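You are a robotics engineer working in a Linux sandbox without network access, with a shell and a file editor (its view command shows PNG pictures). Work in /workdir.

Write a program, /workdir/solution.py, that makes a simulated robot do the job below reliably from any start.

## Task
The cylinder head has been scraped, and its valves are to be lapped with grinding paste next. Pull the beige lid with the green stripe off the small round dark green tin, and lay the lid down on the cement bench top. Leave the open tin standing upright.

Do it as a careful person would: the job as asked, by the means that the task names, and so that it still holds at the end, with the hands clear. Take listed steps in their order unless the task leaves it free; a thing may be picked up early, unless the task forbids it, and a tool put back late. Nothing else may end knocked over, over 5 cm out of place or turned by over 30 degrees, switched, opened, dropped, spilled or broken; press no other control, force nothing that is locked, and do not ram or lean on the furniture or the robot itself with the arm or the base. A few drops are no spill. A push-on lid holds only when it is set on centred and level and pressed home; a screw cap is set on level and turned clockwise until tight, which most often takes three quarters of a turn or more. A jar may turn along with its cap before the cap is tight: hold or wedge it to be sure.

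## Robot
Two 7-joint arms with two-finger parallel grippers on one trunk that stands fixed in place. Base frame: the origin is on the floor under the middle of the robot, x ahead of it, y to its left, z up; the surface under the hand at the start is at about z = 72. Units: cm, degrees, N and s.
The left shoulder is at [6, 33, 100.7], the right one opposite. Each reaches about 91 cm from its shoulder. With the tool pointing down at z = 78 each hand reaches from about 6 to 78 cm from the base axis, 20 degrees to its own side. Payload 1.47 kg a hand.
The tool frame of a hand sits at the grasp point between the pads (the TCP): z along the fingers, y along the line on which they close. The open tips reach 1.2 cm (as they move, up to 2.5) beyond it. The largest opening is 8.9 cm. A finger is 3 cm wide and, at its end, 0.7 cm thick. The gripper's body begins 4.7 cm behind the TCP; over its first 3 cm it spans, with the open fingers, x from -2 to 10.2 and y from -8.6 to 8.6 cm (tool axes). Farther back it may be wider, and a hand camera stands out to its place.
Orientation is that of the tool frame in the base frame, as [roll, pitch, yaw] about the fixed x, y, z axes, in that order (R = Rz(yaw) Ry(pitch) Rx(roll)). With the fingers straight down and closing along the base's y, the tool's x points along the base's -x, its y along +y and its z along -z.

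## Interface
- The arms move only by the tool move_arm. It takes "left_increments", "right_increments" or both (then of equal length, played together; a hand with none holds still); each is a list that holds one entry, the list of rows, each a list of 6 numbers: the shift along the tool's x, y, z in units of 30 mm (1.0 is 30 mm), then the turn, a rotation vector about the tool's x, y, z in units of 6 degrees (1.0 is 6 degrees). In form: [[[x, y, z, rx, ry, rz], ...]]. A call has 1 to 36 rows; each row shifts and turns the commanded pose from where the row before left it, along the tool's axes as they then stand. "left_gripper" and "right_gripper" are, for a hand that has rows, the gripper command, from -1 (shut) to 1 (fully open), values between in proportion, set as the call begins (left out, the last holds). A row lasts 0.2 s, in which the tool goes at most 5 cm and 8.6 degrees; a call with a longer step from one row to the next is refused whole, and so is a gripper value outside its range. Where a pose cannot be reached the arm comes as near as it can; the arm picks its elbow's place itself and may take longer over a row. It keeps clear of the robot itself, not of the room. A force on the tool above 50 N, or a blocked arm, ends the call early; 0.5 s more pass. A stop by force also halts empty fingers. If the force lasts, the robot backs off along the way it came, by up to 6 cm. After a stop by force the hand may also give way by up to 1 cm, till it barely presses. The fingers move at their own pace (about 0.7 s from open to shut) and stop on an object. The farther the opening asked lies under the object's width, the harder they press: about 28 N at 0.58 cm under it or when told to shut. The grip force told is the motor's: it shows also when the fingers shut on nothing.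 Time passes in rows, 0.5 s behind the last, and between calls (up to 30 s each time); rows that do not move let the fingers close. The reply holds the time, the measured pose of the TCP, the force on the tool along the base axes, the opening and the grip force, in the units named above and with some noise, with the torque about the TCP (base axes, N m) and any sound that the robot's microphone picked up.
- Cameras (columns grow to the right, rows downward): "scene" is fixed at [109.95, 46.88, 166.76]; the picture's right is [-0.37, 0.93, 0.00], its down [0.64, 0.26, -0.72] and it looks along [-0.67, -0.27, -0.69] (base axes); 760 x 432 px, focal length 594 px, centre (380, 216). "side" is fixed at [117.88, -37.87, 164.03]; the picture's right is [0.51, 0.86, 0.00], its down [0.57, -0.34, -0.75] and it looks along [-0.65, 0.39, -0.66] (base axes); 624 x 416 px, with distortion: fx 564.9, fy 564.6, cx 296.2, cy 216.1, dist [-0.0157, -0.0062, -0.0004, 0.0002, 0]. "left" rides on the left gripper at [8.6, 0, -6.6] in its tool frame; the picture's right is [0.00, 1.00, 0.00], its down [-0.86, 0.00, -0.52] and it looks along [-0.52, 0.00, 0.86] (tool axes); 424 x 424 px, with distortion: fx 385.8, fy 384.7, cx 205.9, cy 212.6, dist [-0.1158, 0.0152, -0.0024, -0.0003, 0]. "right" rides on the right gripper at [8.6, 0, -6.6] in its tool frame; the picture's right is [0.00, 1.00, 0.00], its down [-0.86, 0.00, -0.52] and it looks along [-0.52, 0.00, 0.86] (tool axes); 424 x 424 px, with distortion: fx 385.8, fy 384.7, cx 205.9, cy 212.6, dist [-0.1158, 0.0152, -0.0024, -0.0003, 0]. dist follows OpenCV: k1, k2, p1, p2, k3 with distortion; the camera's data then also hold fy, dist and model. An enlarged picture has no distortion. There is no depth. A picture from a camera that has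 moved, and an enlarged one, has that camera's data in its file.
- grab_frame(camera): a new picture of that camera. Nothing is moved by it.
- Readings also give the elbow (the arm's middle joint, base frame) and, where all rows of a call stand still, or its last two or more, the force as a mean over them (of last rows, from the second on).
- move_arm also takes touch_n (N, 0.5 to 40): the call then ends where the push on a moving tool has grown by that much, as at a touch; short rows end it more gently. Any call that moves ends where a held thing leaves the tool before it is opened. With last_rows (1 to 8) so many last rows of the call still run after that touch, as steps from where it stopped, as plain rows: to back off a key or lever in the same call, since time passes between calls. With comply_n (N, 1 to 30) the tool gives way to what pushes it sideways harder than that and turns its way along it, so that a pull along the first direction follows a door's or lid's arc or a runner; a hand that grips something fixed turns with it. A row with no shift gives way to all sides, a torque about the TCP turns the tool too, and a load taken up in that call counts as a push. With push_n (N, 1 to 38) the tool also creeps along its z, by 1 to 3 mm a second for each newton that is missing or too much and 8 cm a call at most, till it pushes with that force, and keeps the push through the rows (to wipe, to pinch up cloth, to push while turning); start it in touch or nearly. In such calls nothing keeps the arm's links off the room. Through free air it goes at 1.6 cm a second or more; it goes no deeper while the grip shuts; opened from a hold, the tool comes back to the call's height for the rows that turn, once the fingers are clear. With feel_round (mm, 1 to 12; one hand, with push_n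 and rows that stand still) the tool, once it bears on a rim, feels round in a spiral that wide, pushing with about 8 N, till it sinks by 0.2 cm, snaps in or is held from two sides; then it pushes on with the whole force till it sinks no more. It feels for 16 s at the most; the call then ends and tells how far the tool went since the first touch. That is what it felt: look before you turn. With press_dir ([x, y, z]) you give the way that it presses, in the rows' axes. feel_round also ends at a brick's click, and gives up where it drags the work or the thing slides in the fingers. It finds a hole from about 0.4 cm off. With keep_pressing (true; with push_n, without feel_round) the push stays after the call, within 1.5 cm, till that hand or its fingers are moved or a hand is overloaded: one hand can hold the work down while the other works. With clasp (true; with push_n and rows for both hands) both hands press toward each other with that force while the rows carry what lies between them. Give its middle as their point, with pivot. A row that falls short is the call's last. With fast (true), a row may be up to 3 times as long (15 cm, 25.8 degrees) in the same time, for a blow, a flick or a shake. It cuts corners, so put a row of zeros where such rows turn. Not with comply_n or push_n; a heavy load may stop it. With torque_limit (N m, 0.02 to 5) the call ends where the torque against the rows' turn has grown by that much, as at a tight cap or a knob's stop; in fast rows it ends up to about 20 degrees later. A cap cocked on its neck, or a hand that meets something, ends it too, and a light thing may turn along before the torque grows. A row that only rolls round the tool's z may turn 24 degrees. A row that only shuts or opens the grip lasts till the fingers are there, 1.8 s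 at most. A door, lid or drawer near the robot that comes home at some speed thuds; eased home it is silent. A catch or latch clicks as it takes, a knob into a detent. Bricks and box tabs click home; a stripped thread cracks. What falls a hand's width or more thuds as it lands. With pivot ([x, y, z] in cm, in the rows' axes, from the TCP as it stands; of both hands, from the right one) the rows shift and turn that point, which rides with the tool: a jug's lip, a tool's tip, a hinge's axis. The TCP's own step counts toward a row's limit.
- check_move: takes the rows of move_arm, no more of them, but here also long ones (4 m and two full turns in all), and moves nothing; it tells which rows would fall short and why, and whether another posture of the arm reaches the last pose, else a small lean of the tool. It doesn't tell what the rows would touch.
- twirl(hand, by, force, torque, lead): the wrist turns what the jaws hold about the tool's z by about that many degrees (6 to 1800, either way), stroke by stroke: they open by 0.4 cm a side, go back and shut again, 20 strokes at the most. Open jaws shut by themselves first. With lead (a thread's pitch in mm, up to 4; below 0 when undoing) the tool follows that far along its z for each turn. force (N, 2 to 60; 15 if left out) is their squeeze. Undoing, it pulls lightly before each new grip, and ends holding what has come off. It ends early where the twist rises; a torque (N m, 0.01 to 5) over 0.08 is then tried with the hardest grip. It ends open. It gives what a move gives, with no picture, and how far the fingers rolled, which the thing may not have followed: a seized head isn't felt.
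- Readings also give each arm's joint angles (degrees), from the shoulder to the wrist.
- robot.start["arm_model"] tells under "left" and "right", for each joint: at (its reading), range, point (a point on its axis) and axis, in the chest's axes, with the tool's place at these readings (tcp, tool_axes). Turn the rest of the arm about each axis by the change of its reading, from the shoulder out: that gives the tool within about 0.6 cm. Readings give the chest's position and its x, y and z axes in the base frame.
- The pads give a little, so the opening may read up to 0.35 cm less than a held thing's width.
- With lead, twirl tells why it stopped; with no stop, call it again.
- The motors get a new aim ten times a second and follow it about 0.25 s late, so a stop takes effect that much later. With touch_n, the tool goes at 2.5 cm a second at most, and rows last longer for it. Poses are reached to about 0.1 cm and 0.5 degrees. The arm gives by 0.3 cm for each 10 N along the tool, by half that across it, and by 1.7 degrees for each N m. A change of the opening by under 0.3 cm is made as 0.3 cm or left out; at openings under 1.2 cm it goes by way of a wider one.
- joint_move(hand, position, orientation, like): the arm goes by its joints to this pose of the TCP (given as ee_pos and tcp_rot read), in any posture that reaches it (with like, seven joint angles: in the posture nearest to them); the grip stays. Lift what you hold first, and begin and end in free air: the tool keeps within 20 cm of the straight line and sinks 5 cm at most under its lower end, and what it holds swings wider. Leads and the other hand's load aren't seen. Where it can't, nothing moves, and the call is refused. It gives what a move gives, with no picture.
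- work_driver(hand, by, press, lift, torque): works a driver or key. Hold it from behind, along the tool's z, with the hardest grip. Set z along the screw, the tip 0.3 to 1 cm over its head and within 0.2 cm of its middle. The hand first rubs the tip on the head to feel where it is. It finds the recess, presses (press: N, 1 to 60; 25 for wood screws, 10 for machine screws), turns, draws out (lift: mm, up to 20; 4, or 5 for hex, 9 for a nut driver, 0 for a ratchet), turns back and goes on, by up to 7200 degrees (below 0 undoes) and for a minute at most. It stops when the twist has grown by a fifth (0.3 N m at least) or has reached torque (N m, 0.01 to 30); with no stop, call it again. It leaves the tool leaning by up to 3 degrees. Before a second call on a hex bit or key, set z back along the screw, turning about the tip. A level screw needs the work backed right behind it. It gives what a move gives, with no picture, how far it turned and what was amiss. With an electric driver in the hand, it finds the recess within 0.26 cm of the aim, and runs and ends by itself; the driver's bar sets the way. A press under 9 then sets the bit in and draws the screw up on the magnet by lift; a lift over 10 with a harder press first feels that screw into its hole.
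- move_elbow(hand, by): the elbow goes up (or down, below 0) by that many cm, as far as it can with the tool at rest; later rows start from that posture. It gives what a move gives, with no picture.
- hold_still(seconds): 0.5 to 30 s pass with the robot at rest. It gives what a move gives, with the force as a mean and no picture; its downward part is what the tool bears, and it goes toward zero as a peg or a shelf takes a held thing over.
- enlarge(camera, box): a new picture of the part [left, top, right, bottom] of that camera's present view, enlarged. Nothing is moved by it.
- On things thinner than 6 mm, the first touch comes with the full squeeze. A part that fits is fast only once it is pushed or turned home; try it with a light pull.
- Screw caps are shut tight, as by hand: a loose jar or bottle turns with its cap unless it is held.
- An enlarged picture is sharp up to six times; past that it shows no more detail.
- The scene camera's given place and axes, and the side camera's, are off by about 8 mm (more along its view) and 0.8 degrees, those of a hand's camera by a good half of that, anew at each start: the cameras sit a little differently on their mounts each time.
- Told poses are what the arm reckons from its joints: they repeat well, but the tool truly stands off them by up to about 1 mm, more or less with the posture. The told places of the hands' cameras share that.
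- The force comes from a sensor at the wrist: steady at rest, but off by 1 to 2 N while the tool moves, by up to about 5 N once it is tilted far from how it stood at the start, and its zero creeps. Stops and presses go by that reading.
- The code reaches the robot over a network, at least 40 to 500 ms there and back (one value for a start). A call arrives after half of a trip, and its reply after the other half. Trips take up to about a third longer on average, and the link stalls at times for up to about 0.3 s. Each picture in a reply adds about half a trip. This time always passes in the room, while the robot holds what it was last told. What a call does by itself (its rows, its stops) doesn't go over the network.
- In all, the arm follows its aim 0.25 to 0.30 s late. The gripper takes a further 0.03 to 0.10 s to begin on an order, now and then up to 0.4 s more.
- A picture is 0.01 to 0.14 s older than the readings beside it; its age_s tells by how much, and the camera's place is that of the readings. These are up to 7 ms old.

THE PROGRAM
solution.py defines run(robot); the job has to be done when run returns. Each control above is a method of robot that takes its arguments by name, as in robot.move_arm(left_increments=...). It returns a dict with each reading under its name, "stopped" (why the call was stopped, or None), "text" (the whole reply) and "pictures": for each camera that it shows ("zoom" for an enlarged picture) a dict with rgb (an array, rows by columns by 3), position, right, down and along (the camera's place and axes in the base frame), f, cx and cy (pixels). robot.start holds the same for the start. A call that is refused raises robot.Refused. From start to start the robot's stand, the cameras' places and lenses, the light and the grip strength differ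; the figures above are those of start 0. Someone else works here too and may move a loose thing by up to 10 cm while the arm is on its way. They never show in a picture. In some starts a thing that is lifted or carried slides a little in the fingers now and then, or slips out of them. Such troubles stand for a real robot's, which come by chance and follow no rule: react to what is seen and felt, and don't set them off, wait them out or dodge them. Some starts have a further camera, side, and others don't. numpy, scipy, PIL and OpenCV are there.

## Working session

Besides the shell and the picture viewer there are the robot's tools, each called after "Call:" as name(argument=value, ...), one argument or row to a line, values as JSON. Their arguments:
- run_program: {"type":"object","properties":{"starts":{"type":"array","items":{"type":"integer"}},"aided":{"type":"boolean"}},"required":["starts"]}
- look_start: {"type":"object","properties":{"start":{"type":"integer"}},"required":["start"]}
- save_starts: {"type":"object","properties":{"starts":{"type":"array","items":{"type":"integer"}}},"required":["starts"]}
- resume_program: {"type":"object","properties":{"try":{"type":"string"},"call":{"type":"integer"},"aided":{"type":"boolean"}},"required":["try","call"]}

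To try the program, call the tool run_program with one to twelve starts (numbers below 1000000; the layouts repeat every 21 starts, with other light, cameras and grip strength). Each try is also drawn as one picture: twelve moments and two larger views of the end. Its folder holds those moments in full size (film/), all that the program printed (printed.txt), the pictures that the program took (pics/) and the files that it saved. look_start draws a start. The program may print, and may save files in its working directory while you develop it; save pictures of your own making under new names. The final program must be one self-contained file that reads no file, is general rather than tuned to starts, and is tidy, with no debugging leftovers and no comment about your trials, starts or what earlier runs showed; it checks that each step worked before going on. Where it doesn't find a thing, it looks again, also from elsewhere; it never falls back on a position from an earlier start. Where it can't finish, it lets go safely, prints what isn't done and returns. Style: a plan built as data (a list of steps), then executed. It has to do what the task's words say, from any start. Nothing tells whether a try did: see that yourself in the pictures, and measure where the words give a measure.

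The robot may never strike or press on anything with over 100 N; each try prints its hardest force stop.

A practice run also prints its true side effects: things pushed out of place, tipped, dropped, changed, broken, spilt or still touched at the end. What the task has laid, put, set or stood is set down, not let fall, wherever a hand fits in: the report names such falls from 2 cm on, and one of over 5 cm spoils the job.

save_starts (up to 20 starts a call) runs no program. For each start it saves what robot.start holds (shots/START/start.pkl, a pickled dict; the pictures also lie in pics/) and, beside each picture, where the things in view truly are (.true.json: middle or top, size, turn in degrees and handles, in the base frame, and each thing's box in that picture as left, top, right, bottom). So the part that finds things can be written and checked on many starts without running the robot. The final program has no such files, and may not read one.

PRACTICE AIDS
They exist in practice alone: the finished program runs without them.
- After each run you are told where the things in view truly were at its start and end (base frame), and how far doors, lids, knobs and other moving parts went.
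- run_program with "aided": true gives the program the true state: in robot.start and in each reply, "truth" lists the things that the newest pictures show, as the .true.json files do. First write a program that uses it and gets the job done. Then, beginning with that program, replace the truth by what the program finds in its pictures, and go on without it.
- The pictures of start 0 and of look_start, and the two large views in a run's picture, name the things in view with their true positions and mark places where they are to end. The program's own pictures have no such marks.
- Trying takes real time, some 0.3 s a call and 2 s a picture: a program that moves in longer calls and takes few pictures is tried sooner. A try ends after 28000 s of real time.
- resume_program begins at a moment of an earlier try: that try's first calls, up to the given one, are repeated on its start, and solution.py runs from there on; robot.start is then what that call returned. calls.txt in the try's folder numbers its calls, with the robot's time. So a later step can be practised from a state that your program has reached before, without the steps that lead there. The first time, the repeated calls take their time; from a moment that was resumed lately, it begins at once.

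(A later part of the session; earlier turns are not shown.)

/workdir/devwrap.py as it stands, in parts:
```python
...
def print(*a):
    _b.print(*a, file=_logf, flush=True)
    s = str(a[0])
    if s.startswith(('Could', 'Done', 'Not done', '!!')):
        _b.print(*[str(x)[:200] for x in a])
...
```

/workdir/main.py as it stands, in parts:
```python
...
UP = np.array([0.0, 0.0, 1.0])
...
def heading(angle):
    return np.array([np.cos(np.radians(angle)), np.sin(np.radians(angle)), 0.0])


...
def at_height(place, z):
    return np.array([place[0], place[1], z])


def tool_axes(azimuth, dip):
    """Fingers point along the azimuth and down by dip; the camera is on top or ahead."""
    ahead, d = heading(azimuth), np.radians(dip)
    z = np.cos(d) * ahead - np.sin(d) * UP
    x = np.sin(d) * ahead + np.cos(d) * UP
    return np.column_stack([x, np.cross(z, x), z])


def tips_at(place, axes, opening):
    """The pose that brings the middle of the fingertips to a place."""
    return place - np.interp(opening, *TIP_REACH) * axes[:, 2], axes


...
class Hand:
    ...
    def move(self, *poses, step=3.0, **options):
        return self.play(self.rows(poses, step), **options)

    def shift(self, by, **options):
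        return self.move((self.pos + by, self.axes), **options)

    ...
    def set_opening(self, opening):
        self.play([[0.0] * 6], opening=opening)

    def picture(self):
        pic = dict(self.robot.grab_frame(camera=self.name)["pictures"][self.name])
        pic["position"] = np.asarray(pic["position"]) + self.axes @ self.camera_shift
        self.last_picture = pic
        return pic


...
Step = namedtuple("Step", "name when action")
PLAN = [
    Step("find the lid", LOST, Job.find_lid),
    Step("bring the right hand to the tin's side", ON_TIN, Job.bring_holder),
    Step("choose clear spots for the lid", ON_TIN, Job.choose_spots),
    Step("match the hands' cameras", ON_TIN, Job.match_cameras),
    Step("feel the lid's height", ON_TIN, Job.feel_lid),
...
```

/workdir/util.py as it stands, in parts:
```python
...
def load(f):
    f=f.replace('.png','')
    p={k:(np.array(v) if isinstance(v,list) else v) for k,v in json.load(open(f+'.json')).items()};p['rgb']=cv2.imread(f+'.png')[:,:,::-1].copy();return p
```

Call:
run_program(
  starts=[5,8,12,13,14,15,16,17,18,19,20,21],
  aided=true,
)

```text
start 5: the program ran to its end; ended at 73 s after 49 calls; force stops 0; side effects: none; picture: runs/008_start5/film.png
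truly, at the start (base frame, cm): grinding paste tin middle [56.0, 1.0, 74.9], turned -90.0 degrees; cement bench top top [58.0, 1.0, 72.0], turned -90.0 degrees; large intake valve middle [46.9, 21.0, 72.8], turned -90.0 degrees; paste tin lid middle [56.0, 1.0, 77.9], turned -90.0 degrees; small exhaust valve middle [46.9, -19.0, 72.7], turned -90.0 degrees; cylinder head middle [67.5, 37.5, 77.0], turned -90.0 degrees; lapping stick middle [72.0, -29.1, 72.9], turned -90.0 degrees
truly, at the end (base frame, cm): grinding paste tin middle [55.8, 1.1, 74.9], turned -90.0 degrees; cement bench top top [58.0, 1.0, 72.0], turned -90.0 degrees; paste tin lid middle [58.6, 9.8, 72.4], turned -90.0 degrees; large intake valve middle [46.9, 21.0, 72.8], turned -90.0 degrees; small exhaust valve middle [46.9, -19.0, 72.7], turned -90.0 degrees; split pin middle [82.7, 10.5, 72.1], turned -152.0 degrees; cylinder head middle [67.5, 37.5, 77.0], turned -90.0 degrees; T-handle scraper middle [93.2, 4.9, 91.4], turned 177.0 degrees; lapping stick middle [72.0, -29.1, 72.9], turned -90.0 degrees; cream-handled pick middle [93.5, 2.3, 91.3], turned -6.0 degrees; narrow oily rag middle [91.7, -15.4, 90.1], its own corners [[84.1, -16.5, 88.7], [91.2, -23.1, 89.6], [98.7, -14.7, 92.1], [91.3, -8.1, 91.6]], 76% lying open; low wooden stool middle [98.2, 14.3, 81.5], turned -90.0 degrees; small rag middle [89.8, -25.4, 89.8], its own corners [[83.7, -22.3, 89.1], [85.9, -29.7, 87.7], [95.9, -28.4, 90.9], [94.0, -20.5, 90.1]], 79% lying open
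Done: the lid lies on the bench and the open tin stands upright.

start 8: the program ran to its end; ended at 68 s after 48 calls; force stops 0; side effects: none; picture: runs/008_start8/film.png
truly, at the start (base frame, cm): grinding paste tin middle [56.0, 1.0, 74.9], turned -90.0 degrees; cement bench top top [58.0, 1.0, 72.0], turned -90.0 degrees; large intake valve middle [46.9, 21.0, 72.8], turned -90.0 degrees; paste tin lid middle [56.0, 1.0, 77.9], turned -90.0 degrees; small exhaust valve middle [46.9, -19.0, 72.7], turned -90.0 degrees; cylinder head middle [67.5, 37.5, 77.0], turned -90.0 degrees; T-handle scraper middle [93.2, 4.9, 91.4], turned 177.0 degrees; lapping stick middle [72.0, -29.1, 72.9], turned -90.0 degrees; split pin middle [82.7, 10.5, 72.1], turned -152.0 degrees; cream-handled pick middle [93.5, 2.3, 91.3], turned -6.0 degrees; small rag middle [89.8, -25.3, 89.8], its own corners [[83.7, -22.3, 89.1], [85.9, -29.7, 87.7], [95.9, -28.4, 90.9], [94.0, -20.5, 90.1]], 79% lying open; low wooden stool middle [98.2, 14.3, 81.5], turned -90.0 degrees
truly, at the end (base frame, cm): grinding paste tin middle [56.0, 1.0, 74.9], turned -91.0 degrees; cement bench top top [58.0, 1.0, 72.0], turned -90.0 degrees; paste tin lid middle [57.8, 9.5, 72.4], turned -90.0 degrees; large intake valve middle [46.9, 21.0, 72.8], turned -90.0 degrees; small exhaust valve middle [46.9, -19.0, 72.7], turned -90.0 degrees; cylinder head middle [67.5, 37.5, 77.0], turned -90.0 degrees; T-handle scraper middle [93.2, 4.9, 91.4], turned 177.0 degrees; lapping stick middle [72.0, -29.1, 72.9], turned -90.0 degrees; cream-handled pick middle [93.5, 2.3, 91.3], turned -6.0 degrees; narrow oily rag middle [91.7, -15.4, 90.1], its own corners [[84.1, -16.5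, 88.7], [91.2, -23.1, 89.6], [98.7, -14.7, 92.1], [91.3, -8.1, 91.6]], 76% lying open; small rag middle [89.8, -25.3, 89.8], its own corners [[83.7, -22.3, 89.1], [85.9, -29.7, 87.7], [95.9, -28.4, 90.9], [94.0, -20.5, 90.1]], 79% lying open; low wooden stool middle [98.2, 14.3, 81.5], turned -90.0 degrees
Done: the lid lies on the bench and the open tin stands upright.

start 12: the program ran to its end; ended at 63 s after 48 calls; force stops 0; side effects: none; picture: runs/008_start12/film.png
truly, at the start (base frame, cm): grinding paste tin middle [56.0, 1.0, 74.9], turned -90.0 degrees; cement bench top top [58.0, 1.0, 72.0], turned -90.0 degrees; large intake valve middle [46.9, 21.0, 72.8], turned -90.0 degrees; paste tin lid middle [56.0, 1.0, 77.9], turned -90.0 degrees; small exhaust valve middle [46.9, -19.0, 72.7], turned -90.0 degrees; cylinder head middle [67.5, 37.5, 77.0], turned -90.0 degrees; T-handle scraper middle [93.2, 4.9, 91.4], turned 177.0 degrees; lapping stick middle [72.0, -29.1, 72.9], turned -90.0 degrees; split pin middle [82.7, 10.5, 72.1], turned -152.0 degrees
truly, at the end (base frame, cm): grinding paste tin middle [56.1, 0.9, 74.9], turned -91.0 degrees; cement bench top top [58.0, 1.0, 72.0], turned -90.0 degrees; paste tin lid middle [58.7, 10.2, 72.4], turned -91.0 degrees; large intake valve middle [46.9, 21.0, 72.8], turned -90.0 degrees; small exhaust valve middle [46.9, -19.0, 72.7], turned -90.0 degrees; split pin middle [82.7, 10.5, 72.1], turned -152.0 degrees; cylinder head middle [67.5, 37.5, 77.0], turned -90.0 degrees; T-handle scraper middle [93.2, 4.9, 91.4], turned 177.0 degrees; lapping stick middle [72.0, -29.1, 72.9], turned -90.0 degrees; cream-handled pick middle [93.5, 2.3, 91.3], turned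 -6.0 degrees; narrow oily rag middle [91.7, -15.4, 90.1], its own corners [[84.1, -16.5, 88.7], [91.2, -23.1, 89.6], [98.7, -14.7, 92.1], [91.3, -8.1, 91.6]], 76% lying open; low wooden stool middle [98.2, 14.3, 81.5], turned -90.0 degrees; small rag middle [89.8, -25.4, 89.8], its own corners [[83.7, -22.3, 89.1], [85.9, -29.7, 87.7], [95.9, -28.4, 90.9], [94.0, -20.5, 90.1]], 79% lying open
Done: the lid lies on the bench and the open tin stands upright.

start 13: the program ran to its end; ended at 69 s after 48 calls; force stops 0; side effects: none; picture: runs/008_start13/film.png
truly, at the start (base frame, cm): grinding paste tin middle [61.0, 1.0, 74.9], turned -90.0 degrees; cement bench top top [63.0, 1.0, 72.0], turned -90.0 degrees; small exhaust valve middle [51.9, -19.0, 72.7], turned -90.0 degrees; lapping stick middle [77.0, -29.1, 72.9], turned -90.0 degrees; paste tin lid middle [61.0, 1.0, 77.9], turned -90.0 degrees; large intake valve middle [51.9, 21.0, 72.8], turned -90.0 degrees; small rag middle [94.8, -25.4, 89.8], its own corners [[88.7, -22.3, 89.1], [90.9, -29.7, 87.7], [100.9, -28.4, 90.9], [99.0, -20.5, 90.1]], 79% lying open; narrow oily rag middle [96.7, -15.4, 90.1], its own corners [[89.1, -16.5, 88.7], [96.2, -23.1, 89.6], [103.7, -14.7, 92.1], [96.3, -8.1, 91.6]], 76% lying open; cylinder head middle [72.5, 37.5, 77.0], turned -90.0 degrees
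truly, at the end (base frame, cm): grinding paste tin middle [60.9, 1.0, 74.9], turned -90.0 degrees; cement bench top top [63.0, 1.0, 72.0], turned -90.0 degrees; paste tin lid middle [64.0, 9.9, 72.4], turned -90.0 degrees; small exhaust valve middle [51.9, -19.0, 72.7], turned -90.0 degrees; large intake valve middle [51.9, 21.0, 72.8], turned -90.0 degrees; split pin middle [87.7, 10.5, 72.1], turned -152.0 degrees; T-handle scraper middle [98.2, 4.9, 91.4], turned 177.0 degrees; cylinder head middle [72.5, 37.5, 77.0], turned -90.0 degrees; lapping stick middle [77.0, -29.1, 72.9], turned -90.0 degrees; cream-handled pick middle [98.5, 2.3, 91.3], turned -6.0 degrees; narrow oily rag middle [96.7, -15.4, 90.1], its own corners [[89.1, -16.5, 88.7], [96.2, -23.1, 89.6], [103.7, -14.7, 92.1], [96.3, -8.1, 91.6]], 76% lying open; low wooden stool middle [103.2, 14.3, 81.5], turned -90.0 degrees; small rag middle [94.8, -25.4, 89.8], its own corners [[88.7, -22.3, 89.1], [90.9, -29.7, 87.7], [100.9, -28.4, 90.9], [99.0, -20.5, 90.1]], 79% lying open
Done: the lid lies on the bench and the open tin stands upright.

start 14: the program ran to its end; ended at 79 s after 47 calls; force stops 0; side effects: none; picture: runs/008_start14/film.png
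truly, at the start (base frame, cm): grinding paste tin middle [56.0, 1.0, 74.9], turned -90.0 degrees; cement bench top top [58.0, 1.0, 72.0], turned -90.0 degrees; large intake valve middle [46.9, 21.0, 72.8], turned -90.0 degrees; small exhaust valve middle [46.9, -19.0, 72.7], turned -90.0 degrees; paste tin lid middle [56.0, 1.0, 77.9], turned -90.0 degrees; cylinder head middle [67.5, 37.5, 77.0], turned -90.0 degrees; lapping stick middle [72.0, -29.1, 72.9], turned -90.0 degrees
truly, at the end (base frame, cm): grinding paste tin middle [55.8, 1.0, 74.9], turned -90.0 degrees; cement bench top top [58.0, 1.0, 72.0], turned -90.0 degrees; paste tin lid middle [58.3, 10.8, 72.4], turned -89.0 degrees; large intake valve middle [46.9, 21.0, 72.8], turned -90.0 degrees; small exhaust valve middle [46.9, -19.0, 72.7], turned -90.0 degrees; split pin middle [82.7, 10.5, 72.1], turned -152.0 degrees; cylinder head middle [67.5, 37.5, 77.0], turned -90.0 degrees; T-handle scraper middle [93.2, 4.9, 91.4], turned 177.0 degrees; lapping stick middle [72.0, -29.1, 72.9], turned -90.0 degrees; cream-handled pick middle [93.5, 2.3, 91.3], turned -6.0 degrees; narrow oily rag middle [91.7, -15.4, 90.1], its own corners [[84.1, -16.5, 88.7], [91.2, -23.1, 89.6], [98.7, -14.7, 92.1], [91.3, -8.1, 91.6]], 76% lying open; low wooden stool middle [98.2, 14.3, 81.5], turned -90.0 degrees; small rag middle [89.8, -25.4, 89.8], its own corners [[83.7, -22.3, 89.1], [85.9, -29.7, 87.7], [95.9, -28.4, 90.9], [94.0, -20.5, 90.1]], 79% lying open
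Done: the lid lies on the bench and the open tin stands upright.

start 15: the program ran to its end; ended at 68 s after 49 calls; force stops 0; side effects: none; picture: runs/008_start15/film.png
truly, at the start (base frame, cm): grinding paste tin middle [61.0, 1.0, 74.9], turned -90.0 degrees; cement bench top top [63.0, 1.0, 72.0], turned -90.0 degrees; small exhaust valve middle [51.9, -19.0, 72.7], turned -90.0 degrees; large intake valve middle [51.9, 21.0, 72.8], turned -90.0 degrees; paste tin lid middle [61.0, 1.0, 77.9], turned -90.0 degrees; lapping stick middle [77.0, -29.1, 72.9], turned -90.0 degrees; small rag middle [94.8, -25.4, 89.8], its own corners [[88.7, -22.3, 89.1], [90.9, -29.7, 87.7], [100.9, -28.4, 90.9], [99.0, -20.5, 90.1]], 79% lying open; cylinder head middle [72.5, 37.5, 77.0], turned -90.0 degrees; narrow oily rag middle [96.7, -15.4, 90.1], its own corners [[89.1, -16.5, 88.7], [96.2, -23.1, 89.6], [103.7, -14.7, 92.1], [96.3, -8.1, 91.6]], 76% lying open
truly, at the end (base frame, cm): grinding paste tin middle [60.9, 1.0, 74.9], turned -90.0 degrees; cement bench top top [63.0, 1.0, 72.0], turned -90.0 degrees; paste tin lid middle [63.7, 9.7, 72.4], turned -89.0 degrees; small exhaust valve middle [51.9, -19.0, 72.7], turned -90.0 degrees; large intake valve middle [51.9, 21.0, 72.8], turned -90.0 degrees; split pin middle [87.7, 10.5, 72.1], turned -152.0 degrees; T-handle scraper middle [98.2, 4.9, 91.4], turned 177.0 degrees; cylinder head middle [72.5, 37.5, 77.0], turned -90.0 degrees; lapping stick middle [77.0, -29.1, 72.9], turned -90.0 degrees; cream-handled pick middle [98.5, 2.3, 91.3], turned -6.0 degrees; narrow oily rag middle [96.7, -15.4, 90.1], its own corners [[89.1, -16.5, 88.7], [96.2, -23.1, 89.6],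 [103.7, -14.7, 92.1], [96.3, -8.1, 91.6]], 76% lying open; low wooden stool middle [103.2, 14.3, 81.5], turned -90.0 degrees; small rag middle [94.8, -25.4, 89.8], its own corners [[88.7, -22.3, 89.1], [90.9, -29.7, 87.7], [100.9, -28.4, 90.9], [99.0, -20.5, 90.1]], 79% lying open
Done: the lid lies on the bench and the open tin stands upright.

start 16: the program ran to its end; ended at 70 s after 48 calls; force stops 0; side effects: none; picture: runs/008_start16/film.png
truly, at the start (base frame, cm): grinding paste tin middle [56.0, 1.0, 74.9], turned -90.0 degrees; cement bench top top [58.0, 1.0, 72.0], turned -90.0 degrees; small exhaust valve middle [46.9, -19.0, 72.7], turned -90.0 degrees; paste tin lid middle [56.0, 1.0, 77.9], turned -90.0 degrees; large intake valve middle [46.9, 21.0, 72.8], turned -90.0 degrees; lapping stick middle [72.0, -29.1, 72.9], turned -90.0 degrees; cylinder head middle [67.5, 37.5, 77.0], turned -90.0 degrees; small rag middle [89.8, -25.4, 89.8], its own corners [[83.7, -22.3, 89.1], [85.9, -29.7, 87.7], [95.9, -28.4, 90.9], [94.0, -20.5, 90.1]], 79% lying open; narrow oily rag middle [91.7, -15.4, 90.1], its own corners [[84.1, -16.5, 88.7], [91.2, -23.1, 89.6], [98.7, -14.7, 92.1], [91.3, -8.1, 91.6]], 76% lying open; T-handle scraper middle [93.2, 4.9, 91.4], turned 177.0 degrees
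truly, at the end (base frame, cm): grinding paste tin middle [56.0, 1.0, 74.9], turned -90.0 degrees; cement bench top top [58.0, 1.0, 72.0], turned -90.0 degrees; paste tin lid middle [58.6, 12.8, 72.4], turned -90.0 degrees; large intake valve middle [46.9, 21.0, 72.8], turned -90.0 degrees; small exhaust valve middle [46.9, -19.0, 72.7], turned -90.0 degrees; cylinder head middle [67.5, 37.5, 77.0], turned -90.0 degrees; split pin middle [82.7, 10.5, 72.1], turned -152.0 degrees; T-handle scraper middle [93.2, 4.9, 91.4], turned 177.0 degrees; lapping stick middle [72.0, -29.1, 72.9], turned -90.0 degrees; cream-handled pick middle [93.5, 2.3, 91.3], turned -6.0 degrees; narrow oily rag middle [91.7, -15.4, 90.1], its own corners [[84.1, -16.5, 88.7], [91.2, -23.1, 89.6], [98.7, -14.7, 92.1], [91.3, -8.1, 91.6]], 76% lying open; low wooden stool middle [98.2, 14.3, 81.5], turned -90.0 degrees; small rag middle [89.8, -25.4, 89.8], its own corners [[83.7, -22.3, 89.1], [85.9, -29.7, 87.7], [95.9, -28.4, 90.9], [94.0, -20.5, 90.1]], 79% lying open
Done: the lid lies on the bench and the open tin stands upright.

start 17: the program ran to its end; ended at 65 s after 48 calls; force stops 0; side effects: none; picture: runs/008_start17/film.png
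truly, at the start (base frame, cm): grinding paste tin middle [56.0, 1.0, 74.9], turned -90.0 degrees; cement bench top top [58.0, 1.0, 72.0], turned -90.0 degrees; large intake valve middle [46.9, 21.0, 72.8], turned -90.0 degrees; paste tin lid middle [56.0, 1.0, 77.9], turned -90.0 degrees; small exhaust valve middle [46.9, -19.0, 72.7], turned -90.0 degrees; cylinder head middle [67.5, 37.5, 77.0], turned -90.0 degrees; T-handle scraper middle [93.2, 4.9, 91.4], turned 177.0 degrees; split pin middle [82.7, 10.5, 72.1], turned -152.0 degrees; lapping stick middle [72.0, -29.1, 72.9], turned -90.0 degrees
truly, at the end (base frame, cm): grinding paste tin middle [56.0, 1.0, 74.9], turned -90.0 degrees; cement bench top top [58.0, 1.0, 72.0], turned -90.0 degrees; paste tin lid middle [64.6, 10.2, 72.4], turned -90.0 degrees; small exhaust valve middle [46.9, -19.0, 72.7], turned -90.0 degrees; large intake valve middle [46.9, 21.0, 72.8], turned -90.0 degrees; T-handle scraper middle [93.2, 4.9, 91.4], turned 177.0 degrees; cream-handled pick middle [93.5, 2.3, 91.3], turned -6.0 degrees; cylinder head middle [67.5, 37.5, 77.0], turned -90.0 degrees; lapping stick middle [72.0, -29.1, 72.9], turned -90.0 degrees; low wooden stool middle [98.2, 14.3, 81.5], turned -90.0 degrees; narrow oily rag middle [91.7, -15.4, 90.1], its own corners [[84.1, -16.5, 88.7], [91.2, -23.1, 89.6], [98.7, -14.7, 92.1], [91.3, -8.1, 91.6]], 76% lying open; small rag middle [89.8, -25.4, 89.8], its own corners [[83.7, -22.3, 89.1], [85.9, -29.7, 87.7], [95.9, -28.4, 90.9], [94.0, -20.5, 90.1]], 79% lying open; engine crankcase middle [99.4, -16.3, 87.9], turned -90.0 degrees
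Done: the lid lies on the bench and the open tin stands upright.

start 18: the program ran to its end; ended at 85 s after 48 calls; force stops 0; side effects: none; picture: runs/008_start18/film.png
truly, at the start (base frame, cm): grinding paste tin middle [56.0, 1.0, 74.9], turned -90.0 degrees; cement bench top top [58.0, 1.0, 72.0], turned -90.0 degrees; small exhaust valve middle [46.9, -19.0, 72.7], turned -90.0 degrees; paste tin lid middle [56.0, 1.0, 77.9], turned -90.0 degrees; large intake valve middle [46.9, 21.0, 72.8], turned -90.0 degrees; cylinder head middle [67.5, 37.5, 77.0], turned -90.0 degrees; lapping stick middle [72.0, -29.1, 72.9], turned -90.0 degrees
truly, at the end (base frame, cm): grinding paste tin middle [56.1, 1.0, 74.9], turned -91.0 degrees; cement bench top top [58.0, 1.0, 72.0], turned -90.0 degrees; paste tin lid middle [58.1, 9.0, 72.4], turned -90.0 degrees; large intake valve middle [46.9, 21.0, 72.8], turned -90.0 degrees; small exhaust valve middle [46.9, -19.0, 72.7], turned -90.0 degrees; split pin middle [82.7, 10.5, 72.1], turned -152.0 degrees; cylinder head middle [67.5, 37.5, 77.0], turned -90.0 degrees; T-handle scraper middle [93.2, 4.9, 91.4], turned 177.0 degrees; lapping stick middle [72.0, -29.1, 72.9], turned -90.0 degrees; cream-handled pick middle [93.5, 2.3, 91.3], turned -6.0 degrees; narrow oily rag middle [91.7, -15.4, 90.1], its own corners [[84.1, -16.5, 88.7], [91.2, -23.1, 89.6], [98.7, -14.7, 92.1], [91.3, -8.1, 91.6]], 76% lying open; small rag middle [89.8, -25.4, 89.8], its own corners [[83.7, -22.3, 89.1], [85.9, -29.7, 87.7], [95.9, -28.4, 90.9], [94.0, -20.5, 90.1]], 79% lying open; low wooden stool middle [98.2, 14.3, 81.5], turned -90.0 degrees
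Done: the lid lies on the bench and the open tin stands upright.

start 19: the program ran to its end; ended at 65 s after 47 calls; force stops 0; side effects: none; picture: runs/008_start19/film.png
truly, at the start (base frame, cm): grinding paste tin middle [56.0, 1.0, 74.9], turned -90.0 degrees; cement bench top top [58.0, 1.0, 72.0], turned -90.0 degrees; small exhaust valve middle [46.9, -19.0, 72.7], turned -90.0 degrees; large intake valve middle [46.9, 21.0, 72.8], turned -90.0 degrees; paste tin lid middle [56.0, 1.0, 77.9], turned -90.0 degrees; lapping stick middle [72.0, -29.1, 72.9], turned -90.0 degrees; small rag middle [89.8, -25.4, 89.8], its own corners [[83.7, -22.3, 89.1], [85.9, -29.7, 87.7], [95.9, -28.4, 90.9], [94.0, -20.5, 90.1]], 79% lying open; narrow oily rag middle [91.7, -15.4, 90.1], its own corners [[84.1, -16.5, 88.7], [91.2, -23.1, 89.6], [98.7, -14.7, 92.1], [91.3, -8.1, 91.6]], 76% lying open; T-handle scraper middle [93.2, 4.9, 91.4], turned 177.0 degrees; cylinder head middle [67.5, 37.5, 77.0], turned -90.0 degrees; cream-handled pick middle [93.5, 2.3, 91.3], turned -6.0 degrees; engine crankcase middle [99.4, -16.3, 87.9], turned -90.0 degrees; large oily rag middle [103.0, -18.9, 93.0], its own corners [[95.7, -28.1, 89.7], [106.8, -29.9, 89.6], [115.3, -8.8, 92.7], [93.6, -13.8, 90.6]], 29% lying open; split pin middle [82.7, 10.5, 72.1], turned -152.0 degrees
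truly, at the end (base frame, cm): grinding paste tin middle [55.9, 1.0, 74.9], turned -90.0 degrees; cement bench top top [58.0, 1.0, 72.0], turned -90.0 degrees; paste tin lid middle [58.4, 9.7, 72.4], turned -90.0 degrees; large intake valve middle [46.9, 21.0, 72.8], turned -90.0 degrees; small exhaust valve middle [46.9, -19.0, 72.7], turned -90.0 degrees; cylinder head middle [67.5, 37.5, 77.0], turned -90.0 degrees; T-handle scraper middle [93.2, 4.9, 91.4], turned 177.0 degrees; lapping stick middle [72.0, -29.1, 72.9], turned -90.0 degrees; cream-handled pick middle [93.5, 2.3, 91.3], turned -6.0 degrees; narrow oily rag middle [91.7, -15.4, 90.1], its own corners [[84.1, -16.5, 88.7], [91.2, -23.1, 89.6], [98.7, -14.7, 92.1], [91.3, -8.1, 91.6]], 76% lying open; low wooden stool middle [98.2, 14.3, 81.5], turned -90.0 degrees; small rag middle [89.8, -25.4, 89.8], its own corners [[83.7, -22.3, 89.1], [85.9, -29.7, 87.7], [95.9, -28.4, 90.9], [94.0, -20.5, 90.1]], 79% lying open
Done: the lid lies on the bench and the open tin stands upright.

start 20: the program ran to its end; ended at 66 s after 48 calls; force stops 0; side effects: none; picture: runs/008_start20/film.png
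truly, at the start (base frame, cm): grinding paste tin middle [56.0, 1.0, 74.9], turned -90.0 degrees; cement bench top top [58.0, 1.0, 72.0], turned -90.0 degrees; small exhaust valve middle [46.9, -19.0, 72.7], turned -90.0 degrees; paste tin lid middle [56.0, 1.0, 77.9], turned -90.0 degrees; large intake valve middle [46.9, 21.0, 72.8], turned -90.0 degrees; cylinder head middle [67.5, 37.5, 77.0], turned -90.0 degrees; lapping stick middle [72.0, -29.1, 72.9], turned -90.0 degrees
truly, at the end (base frame, cm): grinding paste tin middle [56.2, 1.0, 74.9], turned -92.0 degrees; cement bench top top [58.0, 1.0, 72.0], turned -90.0 degrees; paste tin lid middle [58.2, 9.6, 72.4], turned -93.0 degrees; large intake valve middle [46.9, 21.0, 72.8], turned -90.0 degrees; small exhaust valve middle [46.9, -19.0, 72.7], turned -90.0 degrees; split pin middle [82.7, 10.5, 72.1], turned -152.0 degrees; cylinder head middle [67.5, 37.5, 77.0], turned -90.0 degrees; T-handle scraper middle [93.2, 4.9, 91.4], turned 177.0 degrees; lapping stick middle [72.0, -29.1, 72.9], turned -90.0 degrees; cream-handled pick middle [93.5, 2.3, 91.3], turned -6.0 degrees; narrow oily rag middle [91.7, -15.4, 90.1], its own corners [[84.1, -16.5, 88.7], [91.2, -23.1, 89.6], [98.7, -14.7, 92.1], [91.3, -8.1, 91.6]], 76% lying open; low wooden stool middle [98.2, 14.3, 81.5], turned -90.0 degrees; small rag middle [89.8, -25.4, 89.8], its own corners [[83.7, -22.3, 89.1], [85.9, -29.7, 87.7], [95.9, -28.4, 90.9], [94.0, -20.5, 90.1]], 79% lying open
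Done: the lid lies on the bench and the open tin stands upright.

start 21: the program ran to its end; ended at 94 s after 67 calls; force stops 0; side effects: none; picture: runs/008_start21/film.png
truly, at the start (base frame, cm): grinding paste tin middle [51.0, 1.0, 74.9], turned -90.0 degrees; cement bench top top [53.0, 1.0, 72.0], turned -90.0 degrees; large intake valve middle [41.9, 21.0, 72.8], turned -90.0 degrees; paste tin lid middle [51.0, 1.0, 77.9], turned -90.0 degrees; small exhaust valve middle [41.9, -19.0, 72.7], turned -90.0 degrees; cylinder head middle [62.5, 37.5, 77.0], turned -90.0 degrees; lapping stick middle [67.0, -29.1, 72.9], turned -90.0 degrees; T-handle scraper middle [88.2, 4.9, 91.4], turned 177.0 degrees; small rag middle [84.8, -25.4, 89.8], its own corners [[78.7, -22.3, 89.1], [80.9, -29.7, 87.7], [90.9, -28.4, 90.9], [89.0, -20.5, 90.1]], 79% lying open; narrow oily rag middle [86.7, -15.4, 90.1], its own corners [[79.1, -16.5, 88.7], [86.2, -23.1, 89.6], [93.7, -14.7, 92.1], [86.3, -8.1, 91.6]], 76% lying open
truly, at the end (base frame, cm): grinding paste tin middle [51.0, 1.0, 74.9], turned -90.0 degrees; cement bench top top [53.0, 1.0, 72.0], turned -90.0 degrees; paste tin lid middle [60.6, 9.8, 72.4], turned -104.0 degrees; T-handle scraper middle [88.2, 4.9, 91.4], turned 177.0 degrees; large intake valve middle [41.9, 21.0, 72.8], turned -90.0 degrees; cream-handled pick middle [88.5, 2.3, 91.3], turned -6.0 degrees; cylinder head middle [62.5, 37.5, 77.0], turned -90.0 degrees; small exhaust valve middle [41.9, -19.0, 72.7], turned -90.0 degrees; low wooden stool middle [93.2, 14.3, 81.5], turned -90.0 degrees; narrow oily rag middle [86.7, -15.4, 90.1], its own corners [[79.1, -16.5, 88.7], [86.2, -23.1,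 89.6], [93.7, -14.7, 92.1], [86.3, -8.1, 91.6]], 76% lying open; lapping stick middle [67.0, -29.1, 72.9], turned -90.0 degrees; small rag middle [84.8, -25.4, 89.8], its own corners [[78.7, -22.3, 89.1], [80.9, -29.7, 87.7], [90.9, -28.4, 90.9], [89.0, -20.5, 90.1]], 79% lying open; engine crankcase middle [94.4, -16.3, 87.9], turned -90.0 degrees; petrol bottle middle [101.6, 21.1, 101.0], turned -90.0 degrees
Could not lay the lid down: the lid has slipped out of the fingers
Done: the lid lies on the bench and the open tin stands upright.
```

```bash
cd /workdir && sed -n '/== grip the lid/,$p' runs/008_start21/log.txt | cut -c1-260; for d in runs/008_*; do echo $d $(grep '   tin ' $d/log.txt) $(grep '   height' $d/log.txt) pull $(sed -n '/== pull/,/== lay/p' $d/log.txt | grep -o 'F \[[^]]*\]' | awk -F, '{print $3}' | tr -d ']' | tr '\n' ' ') minsee $(grep '   see' $d/log.txt | awk '{print $NF}' | sort -n | head -2 | tr '\n' ' '); done
```

```text
== grip the lid
    #31 t37.5 l [51.08, 1.61, 82.61] [-179.9, 10.0, 79.8] F [-0.2, -0.3, 0.4] w 6.88 0.2 [27, 23, 6, 113, 11, 41, 104]  
    #32 t39.3 l [51.1, 1.56, 79.75] [-179.9, 10.0, 79.4] F [-0.1, -0.7, 0.4] w 6.88 0.0 [27, 26, 6, 113, 11, 38, 103]  
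    #33 t41.0 l [51.16, 1.52, 79.81] [180.0, 10.0, 79.3] F [-0.6, -0.5, 2.4] w 5.45 27.8 [27, 26, 6, 113, 11, 38, 103]  
== pull the lid off
    #34 t42.0 l [51.1, 1.55, 79.92] [180.0, 10.0, 79.3] F [0.6, -0.8, -3.7] w 5.45 27.6 [27, 26, 6, 113, 11, 38, 103]  
    #35 t43.8 l [51.14, 1.62, 80.38] [180.0, 10.0, 79.3] F [-0.2, -0.2, 0.1] w 5.45 27.8 [27, 26, 6, 113, 11, 38, 103]  ['heard: pop']
      TRUE paste tin lid [51.0, 1.1, 78.5] tilt 0 yaw -90.0
    #36 t45.6 l [51.14, 1.51, 80.91] [180.0, 10.0, 79.3] F [-0.5, -0.2, -0.3] w 5.45 27.8 [27, 25, 6, 113, 11, 39, 103]  
      TRUE paste tin lid [51.0, 1.0, 79.0] tilt 0 yaw -90.0
    #37 t46.4 l [51.15, 1.54, 81.45] [180.0, 10.0, 79.8] F [-0.2, -0.1, 0.2] w 5.45 27.6 [27, 24, 5, 113, 11, 40, 104]  
      TRUE paste tin lid [51.0, 1.0, 79.5] tilt 0 yaw -90.0
== lay the lid down
    #39 t51.9 l [56.83, 9.54, 78.61] [-179.9, 10.0, 79.8] F [-0.1, -0.2, 0.1] w 0.92 3.4 [19, 30, 3, 109, 13, 40, 92] stopped in row 13 (left hand): the held thing left the tool; the commanded pose is now the measured one 
      TRUE paste tin lid [59.2, 8.5, 72.4] tilt 0 yaw -104.0
    #40 t52.9 l [56.8, 9.51, 81.46] [-179.9, 10.0, 79.8] F [-0.2, -0.4, 0.2] w 0.0 22.2 [19, 27, 3, 108, 12, 44, 93]  
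Could not lay the lid down: the lid has slipped out of the fingers
    #41 t54.2 l [56.85, 9.56, 92.03] [-179.9, 10.0, 79.9] F [-0.3, -0.2, -0.1] w 0.0 22.6 [19, 18, 2, 102, 11, 58, 96]  
    #42 t55.6 l [56.82, 9.57, 92.11] [-179.9, 10.0, 79.9] F [-0.5, -0.3, 0.1] w 8.88 0.0 [19, 18, 2, 102, 11, 58, 96]  
    #43 t56.8 r [50.9, 0.39, 74.76] [-179.8, -72.0, 79.7] F [1.1, -0.5, -0.3] w 4.88 27.2 [41, 44, -23, 123, 120, 77, -157] stopped in row 3 (right hand): the force on the tool changed by as much as was asked; the commanded pose now l 
    #44 t58.0 r [50.9, 0.38, 74.75] [-179.9, -71.9, 79.7] F [1.0, -0.6, -0.8] w 8.88 0.0 [41, 44, -23, 123, 120, 77, -157]  
    #45 t59.7 r [49.51, -7.1, 77.24] [-179.9, -71.9, 79.6] F [1.1, -0.8, -0.7] w 8.88 0.1 [36, 37, -28, 130, 110, 82, -159]  
    #46 t61.1 r [49.53, -7.15, 87.21] [-179.8, -71.9, 79.5] F [0.9, -0.7, -0.7] w 8.88 0.0 [39, 18, -32, 136, 102, 74, -148]  
    #47 t64.2 r [44.17, -13.76, 103.21] [180.0, -0.3, -179.9] F [0.1, -0.1, -0.3] w 8.88 0.0 [80, -15, -48, 116, -12, 74, -144]  
    #48 t69.8 l [42.03, 19.28, 101.41] [-179.8, -0.2, 179.9] F [-0.4, -0.1, 0.2] w 8.88 0.1 [38, -18, -16, 127, -5, 71, -155]  
== find the lid
    #49 t71.0 l [43.09, 10.91, 101.48] [180.0, 0.3, 179.6] F [-0.3, 0.0, 0.3] w 8.88 0.0 [42, -9, -11, 119, -2, 70, -148]  
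   see left [59.11  8.64 72.96] 0.72
   see left [59.1   8.64 72.95] 0.74
== pick the fallen lid up
    #51 t72.8 r [44.16, -13.75, 103.25] [-179.9, 0.3, -179.9] F [0.0, 0.1, 0.0] w 8.88 0.1 [80, -16, -48, 117, -12, 74, -143]  
    #52 t78.0 l [59.12, 8.67, 89.01] [179.9, 0.1, 43.0] F [-0.1, 0.0, 0.1] w 8.88 0.0 [3, 28, 27, 95, -14, 60, 77]  
   see left [59.26  8.63 72.74] 0.74
    #55 t79.7 l [59.19, 8.6, 82.2] [-180.0, 0.0, 42.9] F [-0.2, 0.0, 0.2] w 6.88 0.1 [4, 34, 24, 98, -17, 52, 78]  
   see left [59.24  8.63 72.7 ] 0.65
    #57 t81.5 l [59.28, 8.63, 77.53] [-180.0, 0.0, 42.9] F [0.0, 0.1, 0.4] w 6.88 0.0 [4, 39, 23, 99, -20, 46, 80]  
    #58 t83.5 l [59.27, 8.67, 74.41] [-180.0, 0.0, 42.9] F [-0.3, 0.0, 0.3] w 6.88 0.2 [6, 42, 22, 99, -21, 43, 81]  
    #59 t85.2 l [59.28, 8.7, 74.42] [-180.0, 0.0, 42.9] F [-0.5, -0.1, 0.3] w 5.45 28.5 [6, 42, 22, 99, -21, 43, 81]  
    #60 t86.6 l [59.3, 8.69, 76.03] [179.9, 0.0, 42.9] F [-0.3, 0.0, 0.1] w 5.45 28.3 [5, 40, 22, 99, -20, 45, 80]  
      TRUE paste tin lid [59.2, 8.5, 74.1] tilt 0 yaw -104.0
== lay the lid down
    #62 t88.2 l [60.72, 9.99, 75.81] [-180.0, 0.0, 42.9] F [-0.2, -0.1, 0.1] w 5.45 27.4 [4, 42, 22, 97, -20, 45, 78]  
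      TRUE paste tin lid [60.6, 9.9, 73.8] tilt 0 yaw -104.0
    #63 t90.4 l [60.69, 9.97, 74.42] [-180.0, 0.0, 42.9] F [0.0, -0.1, 0.6] w 5.45 27.9 [5, 43, 21, 97, -21, 44, 79] stopped in row 8 (left hand): the force on the tool changed by as much as was asked; the commanded pose now li 
      TRUE paste tin lid [60.6, 9.8, 72.5] tilt 0 yaw -104.0
    #64 t91.6 l [60.69, 9.97, 74.41] [-180.0, 0.0, 42.9] F [-0.2, 0.1, 0.5] w 6.65 0.0 [5, 43, 21, 97, -21, 44, 79]  
    #65 t93.4 l [60.68, 9.98, 85.42] [179.9, 0.0, 43.0] F [-0.1, -0.1, 0.1] w 6.65 0.1 [3, 32, 24, 95, -15, 56, 75]  
== let go of the tin
== check the lid
   see left [60.65  9.94 72.74] 0.69
== check the tin
   mouth right [50.86  0.87 77.9 ] 0.83
Done: the lid lies on the bench and the open tin stands upright.
runs/008_start12 tin [56.03137739 1.04350957 72.00717322] height 78.30717321578145 pull -5.3 -8.8 0.1 -0.6 minsee 0.57 0.67
runs/008_start13 tin [60.92239261 0.91800257 72.07701433] height 78.37701432814848 pull -4.8 -9.4 -0.3 0.1 minsee 0.64 0.7
runs/008_start14 tin [55.78700927 1.17326792 71.9983739 ] height 78.29837390237282 pull -4.0 -0.3 -0.3 minsee 0.57 0.68
runs/008_start15 tin [61.01542638 0.9799175 72.00636774] height 78.30636773947278 pull -4.8 -7.9 -10.8 0.0 -0.3 minsee 0.59 0.64
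runs/008_start16 tin [56.00202429 1.12985046 72.00452866] height 78.30452865743601 pull -5.0 -9.4 -0.7 -0.2 minsee 0.53 0.6
runs/008_start17 tin [55.99728436 0.96737883 72.08532286] height 78.38532285602719 pull -4.0 -8.5 0.2 0.3 minsee 0.47 0.55
runs/008_start18 tin [56.07598941 1.0225343 72.04700329] height 78.34700329290874 pull -4.2 -8.3 0.2 0.2 minsee 0.54 0.64
runs/008_start19 tin [55.88431671 1.10190076 72.00900965] height 78.3090096484358 pull -4.8 0.4 0.4 minsee 0.61 0.67
runs/008_start20 tin [56.16382555 0.94859102 72.07073571] height 78.37073571273223 pull -4.0 -8.9 0.1 0.0 minsee 0.58 0.66
runs/008_start21 tin [51.05819788 1.16762276 72.09822601] height 78.39822600734632 pull -3.7 0.1 -0.3 0.2 minsee 0.61 0.65
runs/008_start5 tin [55.99945346 1.12427606 72.08270876] height 78.38270875670084 pull -5.0 -10.2 -12.9 -0.3 0.0 minsee 0.58 0.67
runs/008_start8 tin [56.04550089 1.0305005 72.04701433] height 78.34701432814848 pull -4.5 -8.5 -0.4 -0.8 minsee 0.58 0.68
```

View /workdir/runs/008_start21/film.png

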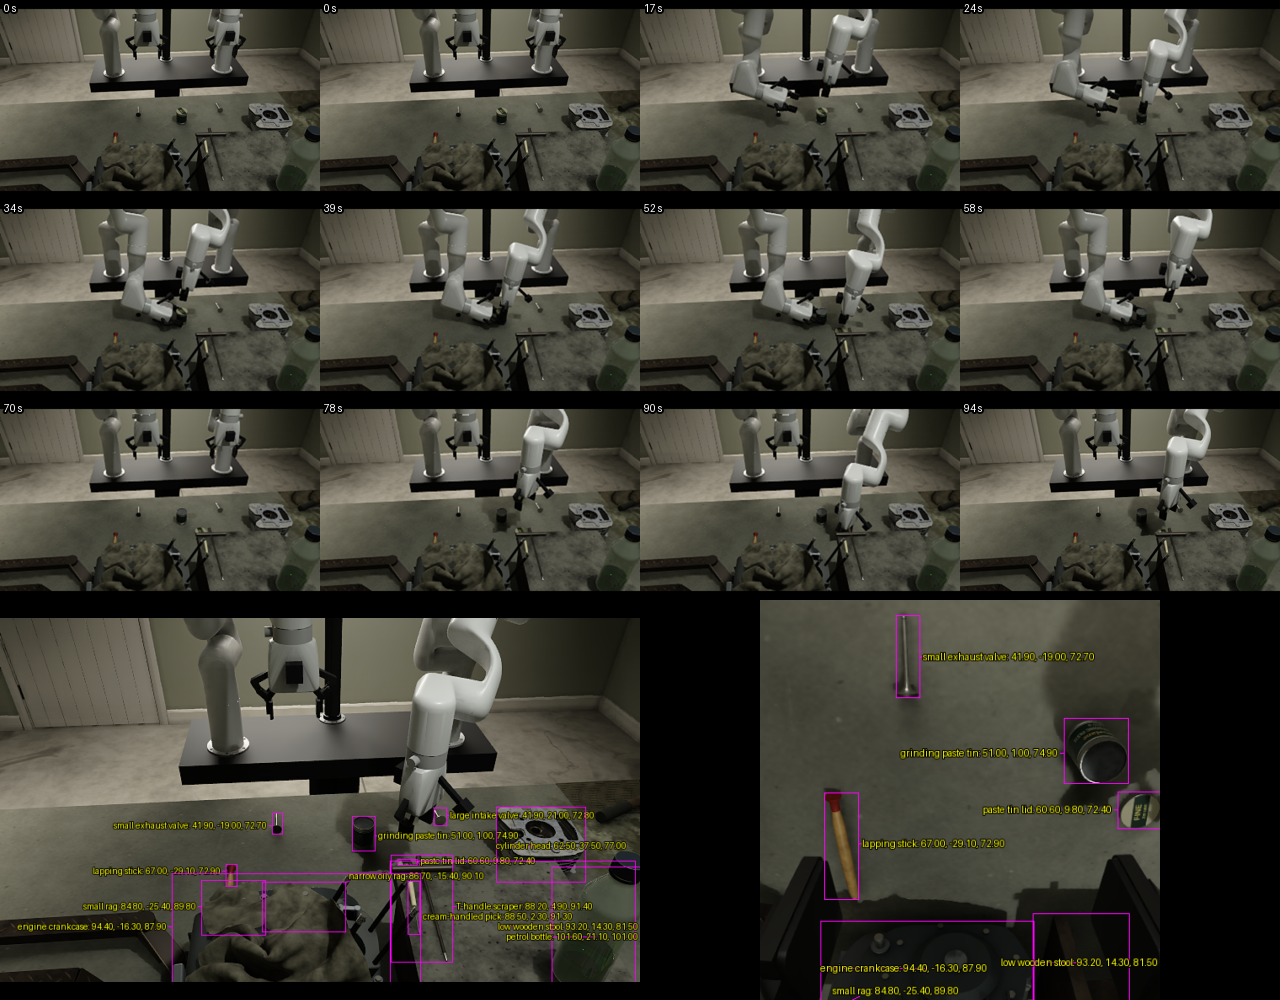

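```bash
cd /workdir && cat > mkdev.py <<'EOF'
"""usage: mkdev.py '{start: (step name prefix, kind, args)}' -> solution.py with staged events (practice only)"""
import sys,pickle
cases=eval(sys.argv[1])
table={tuple(round(float(v),1) for v in pickle.load(open(f'shots/{s}/start.pkl','rb'))['left_ee_pos']):c for s,c in cases.items()}
src=open('main.py').read()+open('devwrap.py').read()+f'''

_TABLE={table!r}
def _true(job,name):
    job.robot.grab_frame(camera='scene'); return np.array(job.robot.where[name][0],float)
def _relocate(job,dx,dy):
    h=job.picker; back=(h.pos,h.axes); w=h.width
    c=_true(job,'grinding paste tin'); goal=c+[dx,dy,0]
    ax=h.axes
    if ax[0,0]<-0.9:
        ax=tool_axes(180,90+(22 if max(c[0],goal[0])>62 else 0))
        if job.azimuth is None: job.holder.move((job.holder.home[0]+[0,-14,0],job.holder.home[1]))
    p=tips_at(at_height(c,76.3),ax,5.3)[0]
    h.move((p+9*UP,ax),opening=8.9); h.move((p,ax),step=1.5); h.set_opening(0)
    h.move((p+0.6*UP,ax),(p+[dx,dy,0.6],ax),(p+[dx,dy,0.0],ax),step=1.0); h.set_opening(7.5)
    h.move((h.pos+9*UP,ax)); h.move(back,opening=w)
    if job.azimuth is None: job.holder.move(job.holder.home)
    print('!! tin now',_true(job,'grinding paste tin'))
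def _drop(job,du,dv,dz=0):
    h=job.picker
    h.shift(du*job.ahead+dv*heading(job.azimuth+90)+dz*UP,step=1.0); h.set_opening(6.2); h.shift(1*UP); h.set_opening(0)
    job.picker.picture(); job.holder.picture()
    print('!! lid now',_true(job,'paste tin lid'),job.robot.where['paste tin lid'][1])
_run2=run
def run(robot):
    key=min(_TABLE,key=lambda k:np.abs(np.array(k)-robot.start['left_ee_pos']).sum())
    before,kind,args=_TABLE[key]
    i=[k for k,s in enumerate(PLAN) if s.name.startswith(before)][0]
    done=[]
    def act(job):
        if not done:
            done.append(1); {{'move':_relocate,'drop':_drop}}[kind](job,*args)
    PLAN.insert(i,Step('staged event',PLAN[i].when,act))
    try: _run2(robot)
    finally: PLAN.pop(i)
'''
open('solution.py','w').write(src)
EOF
python mkdev.py "{0:('lay','drop',(0,0)),1:('lay','drop',(1.5,0)),2:('lay','drop',(2.8,0)),3:('lay','drop',(3.8,0)),4:('lay','drop',(1.0,2.8)),6:('lay','drop',(0.6,-1.0))}"
python - <<'EOF'
import json
for i in range(40):
    c=[t for t in json.load(open(f'/workdir/shots/{i}/pics/000_scene.true.json'))['things'] if t['name']=='paste tin lid'][0]['centre']
    print(i,c[0],end=' | ')
EOF
```

```text
0 51.0 | 1 61.0 | 2 56.0 | 3 51.0 | 4 61.0 | 5 56.0 | 6 51.0 | 7 61.0 | 8 56.0 | 9 61.0 | 10 56.0 | 11 61.0 | 12 56.0 | 13 61.0 | 14 56.0 | 15 61.0 | 16 56.0 | 17 56.0 | 18 56.0 | 19 56.0 | 20 56.0 | 21 51.0 | 22 61.0 | 23 56.0 | 24 51.0 | 25 61.0 | 26 56.0 | 27 51.0 | 28 61.0 | 29 56.0 | 30 61.0 | 31 56.0 | 32 61.0 | 33 56.0 | 34 61.0 | 35 56.0 | 36 61.0 | 37 56.0 | 38 56.0 | 39 56.0 | 
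```

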